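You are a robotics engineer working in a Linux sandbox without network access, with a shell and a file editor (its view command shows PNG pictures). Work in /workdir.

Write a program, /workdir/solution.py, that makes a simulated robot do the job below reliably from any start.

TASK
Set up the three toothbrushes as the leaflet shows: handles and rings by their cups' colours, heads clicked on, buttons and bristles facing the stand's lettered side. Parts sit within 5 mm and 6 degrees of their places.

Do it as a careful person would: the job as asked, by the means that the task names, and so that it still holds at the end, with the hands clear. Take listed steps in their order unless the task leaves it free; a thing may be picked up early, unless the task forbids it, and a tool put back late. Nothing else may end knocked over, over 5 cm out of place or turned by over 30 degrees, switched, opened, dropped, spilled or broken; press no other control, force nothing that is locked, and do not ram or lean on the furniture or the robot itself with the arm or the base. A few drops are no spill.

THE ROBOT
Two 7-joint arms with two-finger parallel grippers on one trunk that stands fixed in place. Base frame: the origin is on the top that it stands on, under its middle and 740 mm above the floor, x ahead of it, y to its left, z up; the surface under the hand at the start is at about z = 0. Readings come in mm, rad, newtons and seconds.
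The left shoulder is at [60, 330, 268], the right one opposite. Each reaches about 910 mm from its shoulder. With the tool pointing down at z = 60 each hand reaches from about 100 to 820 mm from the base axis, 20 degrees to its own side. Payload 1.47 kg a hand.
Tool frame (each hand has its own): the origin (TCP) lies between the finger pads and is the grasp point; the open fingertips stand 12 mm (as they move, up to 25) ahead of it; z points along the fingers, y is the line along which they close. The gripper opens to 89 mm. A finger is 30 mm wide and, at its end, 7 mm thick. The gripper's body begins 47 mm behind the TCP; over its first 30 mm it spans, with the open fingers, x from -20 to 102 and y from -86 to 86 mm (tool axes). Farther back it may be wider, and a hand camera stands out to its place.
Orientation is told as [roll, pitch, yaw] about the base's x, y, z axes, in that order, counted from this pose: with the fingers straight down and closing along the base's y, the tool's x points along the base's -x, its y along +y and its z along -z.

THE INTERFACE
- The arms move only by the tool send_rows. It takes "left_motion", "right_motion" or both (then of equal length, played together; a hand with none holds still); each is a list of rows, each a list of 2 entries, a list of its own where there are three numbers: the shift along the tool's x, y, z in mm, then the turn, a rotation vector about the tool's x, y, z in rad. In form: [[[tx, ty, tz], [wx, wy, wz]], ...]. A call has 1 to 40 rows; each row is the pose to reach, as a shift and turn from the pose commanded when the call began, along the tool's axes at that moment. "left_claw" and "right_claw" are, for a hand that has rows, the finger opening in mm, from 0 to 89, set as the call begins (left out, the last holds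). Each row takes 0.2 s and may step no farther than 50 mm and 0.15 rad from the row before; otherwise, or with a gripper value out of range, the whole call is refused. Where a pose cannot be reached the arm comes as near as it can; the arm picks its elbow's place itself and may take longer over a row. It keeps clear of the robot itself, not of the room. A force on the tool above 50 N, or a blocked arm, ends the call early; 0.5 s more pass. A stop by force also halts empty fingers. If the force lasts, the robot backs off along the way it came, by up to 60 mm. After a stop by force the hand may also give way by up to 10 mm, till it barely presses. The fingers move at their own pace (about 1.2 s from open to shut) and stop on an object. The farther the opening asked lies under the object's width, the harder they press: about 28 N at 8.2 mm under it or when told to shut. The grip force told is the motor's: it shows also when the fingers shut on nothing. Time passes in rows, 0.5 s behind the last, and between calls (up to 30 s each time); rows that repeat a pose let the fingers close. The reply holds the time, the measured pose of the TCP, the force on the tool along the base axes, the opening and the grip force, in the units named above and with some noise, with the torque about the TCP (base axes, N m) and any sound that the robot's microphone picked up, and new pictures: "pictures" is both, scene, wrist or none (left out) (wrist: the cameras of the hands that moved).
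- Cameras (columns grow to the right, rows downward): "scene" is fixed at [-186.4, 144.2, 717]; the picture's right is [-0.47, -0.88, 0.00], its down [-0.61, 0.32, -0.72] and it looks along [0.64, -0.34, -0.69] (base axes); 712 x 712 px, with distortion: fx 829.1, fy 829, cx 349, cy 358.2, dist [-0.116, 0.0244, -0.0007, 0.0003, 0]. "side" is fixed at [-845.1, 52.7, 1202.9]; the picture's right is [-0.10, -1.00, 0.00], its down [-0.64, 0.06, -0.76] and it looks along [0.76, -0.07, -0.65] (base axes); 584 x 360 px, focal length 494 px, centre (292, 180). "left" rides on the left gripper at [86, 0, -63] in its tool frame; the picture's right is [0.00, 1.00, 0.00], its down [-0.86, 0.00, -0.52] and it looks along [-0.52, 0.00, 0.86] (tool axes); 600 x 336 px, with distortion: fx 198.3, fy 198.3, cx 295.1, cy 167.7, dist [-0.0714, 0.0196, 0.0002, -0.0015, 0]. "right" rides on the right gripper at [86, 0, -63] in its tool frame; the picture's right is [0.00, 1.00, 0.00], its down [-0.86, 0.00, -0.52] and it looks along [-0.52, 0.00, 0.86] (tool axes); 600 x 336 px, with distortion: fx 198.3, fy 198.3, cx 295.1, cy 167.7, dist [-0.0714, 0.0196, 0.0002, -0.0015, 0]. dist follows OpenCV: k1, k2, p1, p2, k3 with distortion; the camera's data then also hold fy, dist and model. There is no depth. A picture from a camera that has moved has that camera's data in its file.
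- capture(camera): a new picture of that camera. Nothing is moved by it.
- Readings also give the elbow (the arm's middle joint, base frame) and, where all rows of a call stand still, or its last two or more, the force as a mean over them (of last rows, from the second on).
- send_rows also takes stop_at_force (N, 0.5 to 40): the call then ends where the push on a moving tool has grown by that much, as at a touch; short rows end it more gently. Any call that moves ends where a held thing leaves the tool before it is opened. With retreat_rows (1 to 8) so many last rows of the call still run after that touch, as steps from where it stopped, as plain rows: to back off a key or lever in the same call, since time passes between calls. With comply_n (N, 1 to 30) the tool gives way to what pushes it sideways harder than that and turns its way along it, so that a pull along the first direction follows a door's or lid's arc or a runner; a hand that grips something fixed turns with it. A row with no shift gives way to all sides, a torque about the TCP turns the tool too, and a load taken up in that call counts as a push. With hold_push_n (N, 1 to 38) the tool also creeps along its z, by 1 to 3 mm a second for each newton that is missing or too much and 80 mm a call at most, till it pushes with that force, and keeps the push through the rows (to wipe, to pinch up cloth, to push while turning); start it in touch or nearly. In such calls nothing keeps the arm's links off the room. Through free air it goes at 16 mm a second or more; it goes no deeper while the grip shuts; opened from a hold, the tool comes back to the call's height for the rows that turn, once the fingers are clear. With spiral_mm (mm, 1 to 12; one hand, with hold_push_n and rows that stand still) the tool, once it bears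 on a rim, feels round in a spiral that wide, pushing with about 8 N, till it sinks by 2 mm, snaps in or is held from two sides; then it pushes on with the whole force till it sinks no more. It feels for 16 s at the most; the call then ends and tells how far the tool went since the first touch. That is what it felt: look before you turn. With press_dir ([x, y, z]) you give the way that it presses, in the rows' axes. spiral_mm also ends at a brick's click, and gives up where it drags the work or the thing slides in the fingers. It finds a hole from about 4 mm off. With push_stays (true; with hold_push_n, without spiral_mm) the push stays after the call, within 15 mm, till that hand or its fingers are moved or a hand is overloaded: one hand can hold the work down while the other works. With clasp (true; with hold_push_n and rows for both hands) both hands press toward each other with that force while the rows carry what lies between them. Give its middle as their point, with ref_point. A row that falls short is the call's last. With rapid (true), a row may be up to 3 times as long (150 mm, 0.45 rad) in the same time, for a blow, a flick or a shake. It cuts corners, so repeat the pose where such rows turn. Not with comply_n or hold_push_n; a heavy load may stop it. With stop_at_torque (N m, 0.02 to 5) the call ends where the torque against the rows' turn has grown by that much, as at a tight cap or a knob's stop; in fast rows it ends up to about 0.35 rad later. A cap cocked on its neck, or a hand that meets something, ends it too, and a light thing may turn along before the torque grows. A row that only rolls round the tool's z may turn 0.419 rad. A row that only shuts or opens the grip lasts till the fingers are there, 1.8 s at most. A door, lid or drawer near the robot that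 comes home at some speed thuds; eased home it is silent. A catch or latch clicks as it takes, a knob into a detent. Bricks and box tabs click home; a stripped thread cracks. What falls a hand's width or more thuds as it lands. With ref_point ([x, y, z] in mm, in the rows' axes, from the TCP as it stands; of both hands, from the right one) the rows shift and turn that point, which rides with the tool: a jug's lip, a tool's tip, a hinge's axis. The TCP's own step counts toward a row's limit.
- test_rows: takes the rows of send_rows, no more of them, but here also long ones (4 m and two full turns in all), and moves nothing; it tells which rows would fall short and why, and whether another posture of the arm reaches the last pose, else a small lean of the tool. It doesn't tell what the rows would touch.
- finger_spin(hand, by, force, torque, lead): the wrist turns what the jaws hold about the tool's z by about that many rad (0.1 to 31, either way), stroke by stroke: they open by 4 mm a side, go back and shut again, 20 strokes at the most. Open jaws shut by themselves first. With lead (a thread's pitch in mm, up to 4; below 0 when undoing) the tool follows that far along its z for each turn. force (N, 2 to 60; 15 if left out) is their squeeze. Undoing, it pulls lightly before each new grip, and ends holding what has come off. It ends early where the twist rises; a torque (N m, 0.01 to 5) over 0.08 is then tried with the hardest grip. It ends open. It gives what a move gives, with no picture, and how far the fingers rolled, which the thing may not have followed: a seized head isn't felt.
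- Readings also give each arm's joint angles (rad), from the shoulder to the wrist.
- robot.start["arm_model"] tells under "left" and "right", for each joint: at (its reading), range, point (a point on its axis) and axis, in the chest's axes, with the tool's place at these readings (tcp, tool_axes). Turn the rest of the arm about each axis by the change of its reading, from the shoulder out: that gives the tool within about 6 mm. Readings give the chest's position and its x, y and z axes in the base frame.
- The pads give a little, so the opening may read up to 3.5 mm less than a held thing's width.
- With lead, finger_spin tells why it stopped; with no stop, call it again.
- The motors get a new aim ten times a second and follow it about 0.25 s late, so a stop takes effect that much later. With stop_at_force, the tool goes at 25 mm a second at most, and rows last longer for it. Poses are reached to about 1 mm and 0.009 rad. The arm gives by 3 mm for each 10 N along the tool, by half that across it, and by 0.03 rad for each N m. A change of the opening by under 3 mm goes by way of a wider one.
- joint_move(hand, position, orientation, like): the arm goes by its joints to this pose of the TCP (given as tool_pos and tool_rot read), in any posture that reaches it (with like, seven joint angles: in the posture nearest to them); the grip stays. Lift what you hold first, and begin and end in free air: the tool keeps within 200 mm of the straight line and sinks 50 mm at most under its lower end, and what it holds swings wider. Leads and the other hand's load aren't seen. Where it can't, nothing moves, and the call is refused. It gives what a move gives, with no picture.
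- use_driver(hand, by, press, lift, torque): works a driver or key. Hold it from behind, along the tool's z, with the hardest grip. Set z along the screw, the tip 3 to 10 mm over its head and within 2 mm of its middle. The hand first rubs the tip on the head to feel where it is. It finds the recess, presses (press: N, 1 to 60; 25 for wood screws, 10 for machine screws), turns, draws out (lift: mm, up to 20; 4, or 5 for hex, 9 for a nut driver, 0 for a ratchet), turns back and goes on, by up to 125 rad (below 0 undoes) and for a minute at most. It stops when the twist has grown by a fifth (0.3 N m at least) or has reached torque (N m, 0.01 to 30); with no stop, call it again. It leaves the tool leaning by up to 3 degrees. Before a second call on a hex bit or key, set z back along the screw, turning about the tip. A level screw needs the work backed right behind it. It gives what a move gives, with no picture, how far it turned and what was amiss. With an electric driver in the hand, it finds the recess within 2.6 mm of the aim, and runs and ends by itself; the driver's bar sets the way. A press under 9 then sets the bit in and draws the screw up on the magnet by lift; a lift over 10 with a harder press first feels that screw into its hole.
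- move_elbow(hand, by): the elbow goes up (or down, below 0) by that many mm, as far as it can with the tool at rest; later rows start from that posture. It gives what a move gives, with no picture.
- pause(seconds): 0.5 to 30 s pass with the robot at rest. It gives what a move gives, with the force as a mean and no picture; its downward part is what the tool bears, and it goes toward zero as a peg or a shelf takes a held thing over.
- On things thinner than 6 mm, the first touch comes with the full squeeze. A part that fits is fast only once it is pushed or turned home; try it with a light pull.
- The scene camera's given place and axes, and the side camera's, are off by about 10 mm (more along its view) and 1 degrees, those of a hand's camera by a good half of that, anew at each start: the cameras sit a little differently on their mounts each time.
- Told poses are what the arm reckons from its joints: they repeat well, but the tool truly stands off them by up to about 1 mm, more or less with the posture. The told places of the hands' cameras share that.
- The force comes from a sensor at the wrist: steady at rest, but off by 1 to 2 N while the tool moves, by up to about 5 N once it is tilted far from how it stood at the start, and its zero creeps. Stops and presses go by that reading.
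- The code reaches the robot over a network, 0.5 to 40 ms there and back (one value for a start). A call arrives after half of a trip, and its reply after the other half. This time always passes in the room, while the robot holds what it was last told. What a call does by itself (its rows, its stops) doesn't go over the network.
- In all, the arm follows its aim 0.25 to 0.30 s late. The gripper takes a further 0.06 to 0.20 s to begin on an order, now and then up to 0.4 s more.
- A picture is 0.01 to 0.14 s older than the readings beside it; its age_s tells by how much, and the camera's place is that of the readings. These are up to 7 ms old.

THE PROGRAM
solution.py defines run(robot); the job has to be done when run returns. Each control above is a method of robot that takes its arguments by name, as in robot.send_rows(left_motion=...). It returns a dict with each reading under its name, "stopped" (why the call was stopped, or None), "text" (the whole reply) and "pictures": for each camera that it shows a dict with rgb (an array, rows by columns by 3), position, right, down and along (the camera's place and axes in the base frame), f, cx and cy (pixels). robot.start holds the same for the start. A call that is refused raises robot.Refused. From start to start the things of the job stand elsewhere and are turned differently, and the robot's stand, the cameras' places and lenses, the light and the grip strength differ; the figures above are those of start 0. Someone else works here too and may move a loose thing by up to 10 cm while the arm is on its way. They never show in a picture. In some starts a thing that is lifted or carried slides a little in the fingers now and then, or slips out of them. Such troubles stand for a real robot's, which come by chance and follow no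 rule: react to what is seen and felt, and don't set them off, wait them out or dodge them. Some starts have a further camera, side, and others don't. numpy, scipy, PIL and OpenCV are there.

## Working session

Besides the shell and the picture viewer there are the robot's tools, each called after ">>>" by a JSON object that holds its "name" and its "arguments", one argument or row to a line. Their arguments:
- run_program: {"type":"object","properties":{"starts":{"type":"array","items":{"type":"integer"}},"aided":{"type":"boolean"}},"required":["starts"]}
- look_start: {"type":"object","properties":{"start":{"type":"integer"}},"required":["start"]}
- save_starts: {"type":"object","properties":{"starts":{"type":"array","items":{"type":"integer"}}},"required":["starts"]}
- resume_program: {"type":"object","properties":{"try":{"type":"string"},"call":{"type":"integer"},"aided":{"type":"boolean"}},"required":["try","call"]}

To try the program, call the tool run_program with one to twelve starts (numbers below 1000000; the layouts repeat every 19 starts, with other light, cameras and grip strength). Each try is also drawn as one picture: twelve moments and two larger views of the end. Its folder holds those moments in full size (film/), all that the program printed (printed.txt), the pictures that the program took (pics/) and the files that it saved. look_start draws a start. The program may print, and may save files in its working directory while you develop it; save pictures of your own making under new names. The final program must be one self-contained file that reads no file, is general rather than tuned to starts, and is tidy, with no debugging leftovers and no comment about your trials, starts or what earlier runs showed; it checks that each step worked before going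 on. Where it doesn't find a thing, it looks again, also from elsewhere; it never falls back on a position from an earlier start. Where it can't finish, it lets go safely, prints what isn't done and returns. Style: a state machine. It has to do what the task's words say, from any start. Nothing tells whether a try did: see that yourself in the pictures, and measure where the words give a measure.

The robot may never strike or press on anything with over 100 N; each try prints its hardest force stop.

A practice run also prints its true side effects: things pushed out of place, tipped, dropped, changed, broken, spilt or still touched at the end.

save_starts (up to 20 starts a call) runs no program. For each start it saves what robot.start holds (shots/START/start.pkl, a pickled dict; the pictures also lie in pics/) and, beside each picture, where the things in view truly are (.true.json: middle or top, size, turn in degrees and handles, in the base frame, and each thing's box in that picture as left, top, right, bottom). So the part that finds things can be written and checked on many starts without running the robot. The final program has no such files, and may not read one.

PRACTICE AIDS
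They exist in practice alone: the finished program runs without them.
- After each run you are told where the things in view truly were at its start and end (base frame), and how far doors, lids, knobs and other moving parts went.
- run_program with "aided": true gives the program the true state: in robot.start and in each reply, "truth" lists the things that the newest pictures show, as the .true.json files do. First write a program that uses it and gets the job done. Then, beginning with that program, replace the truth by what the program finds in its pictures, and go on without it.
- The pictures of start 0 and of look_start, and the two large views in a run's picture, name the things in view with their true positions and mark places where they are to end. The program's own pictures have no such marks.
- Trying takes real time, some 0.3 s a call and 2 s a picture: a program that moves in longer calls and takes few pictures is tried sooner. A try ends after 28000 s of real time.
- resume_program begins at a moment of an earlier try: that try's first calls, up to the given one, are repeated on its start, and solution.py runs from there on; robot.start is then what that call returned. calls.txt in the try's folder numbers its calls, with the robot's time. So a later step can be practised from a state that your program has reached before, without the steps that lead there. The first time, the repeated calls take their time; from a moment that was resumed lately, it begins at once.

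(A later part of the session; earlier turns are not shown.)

>>> {"name": "run_program", "arguments": {
  "starts": [230,235,239,240,241],
  "aided": true
}}

```text
start 230: the program ran to its end; ended at 1274 s after 806 calls; force stops 0; side effects: none; picture: runs/054_start230/film.png
truly, at the start (base frame, mm): charging stand middle [375.0, -178.0, 17.0], turned 109.0 degrees; pink toothbrush handle middle [269.0, 78.0, 88.0], turned -15.0 degrees; pink ring middle [451.0, -356.0, 4.0], turned 159.0 degrees; yellow toothbrush handle middle [318.0, 28.0, 88.0], turned -70.0 degrees; yellow ring middle [202.0, -184.0, 4.0], turned -162.0 degrees; teal toothbrush handle middle [219.0, 127.0, 88.0], turned -35.0 degrees; teal ring middle [317.0, -313.0, 4.0], turned 131.0 degrees; brush head middle [592.0, -248.0, 52.0], turned -65.0 degrees; brush head middle [636.0, -291.0, 52.0], turned -30.0 degrees; brush head middle [678.0, -334.0, 52.0], turned -10.0 degrees; leaflet middle [622.0, -42.0, 133.0], turned -41.0 degrees
truly, at the end (base frame, mm): charging stand middle [375.0, -179.0, 17.0], turned 109.0 degrees; pink toothbrush handle middle [394.0, -253.0, 91.0], turned 108.0 degrees; pink ring middle [394.0, -253.0, 150.0], turned -146.0 degrees; yellow toothbrush handle middle [369.0, -181.0, 91.0], turned 109.0 degrees; yellow ring middle [370.0, -181.0, 150.0], turned -150.0 degrees; teal toothbrush handle middle [344.0, -108.0, 91.0], turned 108.0 degrees; teal ring middle [344.0, -108.0, 150.0], turned -75.0 degrees; brush head middle [371.0, -180.0, 194.0], turned 109.0 degrees; brush head middle [375.0, -75.0, 48.0], turned 71.0 degrees; brush head middle [396.0, -253.0, 194.0], turned 109.0 degrees; leaflet middle [622.0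, -41.0, 133.0], turned -41.0 degrees
carry (head for the teal handle): stopped in row 8 (right hand): the held thing left the tool; the commanded pose is now the measured one
pick (head for the teal handle): the fingers didn't close on it
pick (head for the teal handle): the fingers didn't close on it
Not done: head for the teal handle.

start 235: the program ran to its end; ended at 773 s after 522 calls; force stops 0; side effects: none; picture: runs/054_start235/film.png
truly, at the start (base frame, mm): charging stand middle [408.0, -119.0, 17.0], turned 104.0 degrees; pink toothbrush handle middle [269.0, 78.0, 88.0], turned -15.0 degrees; pink ring middle [527.0, -245.0, 4.0], turned 104.0 degrees; yellow toothbrush handle middle [318.0, 28.0, 88.0], turned -70.0 degrees; yellow ring middle [260.0, -155.0, 4.0], turned 125.0 degrees; teal toothbrush handle middle [219.0, 127.0, 88.0], turned -35.0 degrees; teal ring middle [342.0, -274.0, 4.0], turned -29.0 degrees; brush head middle [592.0, -248.0, 52.0], turned -65.0 degrees; brush head middle [636.0, -291.0, 52.0], turned -30.0 degrees; brush head middle [678.0, -334.0, 52.0], turned -10.0 degrees; leaflet middle [574.0, 33.0, 133.0], turned -43.0 degrees
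truly, at the end (base frame, mm): charging stand middle [408.0, -119.0, 17.0], turned 104.0 degrees; pink toothbrush handle middle [421.0, -195.0, 91.0], turned 105.0 degrees; pink ring middle [421.0, -194.0, 150.0], turned 94.0 degrees; yellow toothbrush handle middle [402.0, -120.0, 91.0], turned 105.0 degrees; yellow ring middle [402.0, -120.0, 150.0], turned 135.0 degrees; teal toothbrush handle middle [383.0, -47.0, 91.0], turned 105.0 degrees; teal ring middle [383.0, -47.0, 150.0], turned 139.0 degrees; brush head middle [404.0, -120.0, 194.0], turned 105.0 degrees; brush head middle [385.0, -46.0, 194.0], turned 104.0 degrees; brush head middle [423.0, -194.0, 194.0], turned 104.0 degrees; leaflet middle [574.0, 33.0, 133.0], turned -43.0 degrees
pick (teal ring): the fingers didn't close on it
The three toothbrushes are set up.

start 239: the program ran to its end; ended at 698 s after 495 calls; force stops 0; side effects: none; picture: runs/054_start239/film.png
truly, at the start (base frame, mm): charging stand middle [398.0, -138.0, 17.0], turned -37.0 degrees; pink toothbrush handle middle [269.0, 78.0, 88.0], turned -15.0 degrees; pink ring middle [290.0, -230.0, 4.0], turned 74.0 degrees; yellow toothbrush handle middle [318.0, 28.0, 88.0], turned -70.0 degrees; yellow ring middle [241.0, -195.0, 4.0], turned -163.0 degrees; teal toothbrush handle middle [219.0, 127.0, 88.0], turned -35.0 degrees; teal ring middle [397.0, -301.0, 4.0], turned -104.0 degrees; brush head middle [592.0, -248.0, 52.0], turned -65.0 degrees; brush head middle [636.0, -291.0, 52.0], turned -30.0 degrees; brush head middle [678.0, -334.0, 52.0], turned -10.0 degrees; leaflet middle [700.0, -124.0, 133.0], turned -45.0 degrees
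truly, at the end (base frame, mm): charging stand middle [398.0, -138.0, 17.0], turned -37.0 degrees; pink toothbrush handle middle [341.0, -87.0, 91.0], turned -35.0 degrees; pink ring middle [341.0, -86.0, 150.0], turned -31.0 degrees; yellow toothbrush handle middle [402.0, -133.0, 91.0], turned -38.0 degrees; yellow ring middle [403.0, -134.0, 150.0], turned 25.0 degrees; teal toothbrush handle middle [463.0, -179.0, 91.0], turned -39.0 degrees; teal ring middle [463.0, -179.0, 150.0], turned -98.0 degrees; brush head middle [401.0, -135.0, 194.0], turned -37.0 degrees; brush head middle [462.0, -180.0, 194.0], turned -36.0 degrees; brush head middle [340.0, -88.0, 194.0], turned -38.0 degrees
pick (pink ring): the fingers didn't close on it
The three toothbrushes are set up.

start 240: the program ran to its end; ended at 758 s after 509 calls; force stops 0; side effects: none; picture: runs/054_start240/film.png
truly, at the start (base frame, mm): charging stand middle [458.0, -207.0, 17.0], turned -67.0 degrees; pink toothbrush handle middle [269.0, 7.0, 88.0], turned -15.0 degrees; pink ring middle [349.0, -271.0, 4.0], turned -145.0 degrees; yellow toothbrush handle middle [318.0, -42.0, 88.0], turned -70.0 degrees; yellow ring middle [187.0, -232.0, 4.0], turned -174.0 degrees; teal toothbrush handle middle [219.0, 57.0, 88.0], turned -35.0 degrees; teal ring middle [321.0, -234.0, 4.0], turned 85.0 degrees; brush head middle [592.0, -319.0, 52.0], turned -65.0 degrees; brush head middle [636.0, -362.0, 52.0], turned -30.0 degrees; brush head middle [678.0, -405.0, 52.0], turned -10.0 degrees; leaflet middle [639.0, -93.0, 133.0], turned -49.0 degrees
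truly, at the end (base frame, mm): charging stand middle [458.0, -207.0, 17.0], turned -67.0 degrees; pink toothbrush handle middle [435.0, -134.0, 91.0], turned -67.0 degrees; pink ring middle [435.0, -133.0, 150.0], turned -128.0 degrees; yellow toothbrush handle middle [464.0, -205.0, 91.0], turned -67.0 degrees; yellow ring middle [464.0, -205.0, 150.0], turned -76.0 degrees; teal toothbrush handle middle [494.0, -275.0, 91.0], turned -68.0 degrees; teal ring middle [494.0, -274.0, 150.0], turned -177.0 degrees; brush head middle [434.0, -135.0, 194.0], turned -67.0 degrees; brush head middle [493.0, -275.0, 194.0], turned -67.0 degrees; brush head middle [463.0, -206.0, 194.0], turned -66.0 degrees; leaflet middle [639.0, -93.0, 133.0], turned -49.0 degrees
pick (yellow ring): the fingers didn't close on it
The three toothbrushes are set up.

start 241: the program ran to its end; ended at 649 s after 445 calls; force stops 0; side effects: none; picture: runs/054_start241/film.png
truly, at the start (base frame, mm): charging stand middle [390.0, -155.0, 17.0], turned -25.0 degrees; pink toothbrush handle middle [233.0, 42.0, 88.0], turned -15.0 degrees; pink ring middle [490.0, -294.0, 4.0], turned 122.0 degrees; yellow toothbrush handle middle [283.0, -7.0, 88.0], turned -70.0 degrees; yellow ring middle [172.0, -335.0, 4.0], turned -73.0 degrees; teal toothbrush handle middle [184.0, 92.0, 88.0], turned -35.0 degrees; teal ring middle [317.0, -265.0, 4.0], turned 120.0 degrees; brush head middle [557.0, -284.0, 52.0], turned -65.0 degrees; brush head middle [600.0, -327.0, 52.0], turned -30.0 degrees; brush head middle [643.0, -369.0, 52.0], turned -10.0 degrees; leaflet middle [564.0, 20.0, 133.0], turned -46.0 degrees
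truly, at the end (base frame, mm): charging stand middle [390.0, -155.0, 17.0], turned -25.0 degrees; pink toothbrush handle middle [324.0, -117.0, 91.0], turned -24.0 degrees; pink ring middle [324.0, -117.0, 150.0], turned -18.0 degrees; yellow toothbrush handle middle [394.0, -150.0, 91.0], turned -25.0 degrees; yellow ring middle [394.0, -151.0, 150.0], turned 175.0 degrees; teal toothbrush handle middle [462.0, -182.0, 91.0], turned -23.0 degrees; teal ring middle [462.0, -182.0, 150.0], turned -120.0 degrees; brush head middle [393.0, -152.0, 194.0], turned -26.0 degrees; brush head middle [324.0, -119.0, 194.0], turned -25.0 degrees; brush head middle [461.0, -184.0, 194.0], turned -25.0 degrees; leaflet middle [564.0, 20.0, 133.0], turned -46.0 degrees
The three toothbrushes are set up.
```

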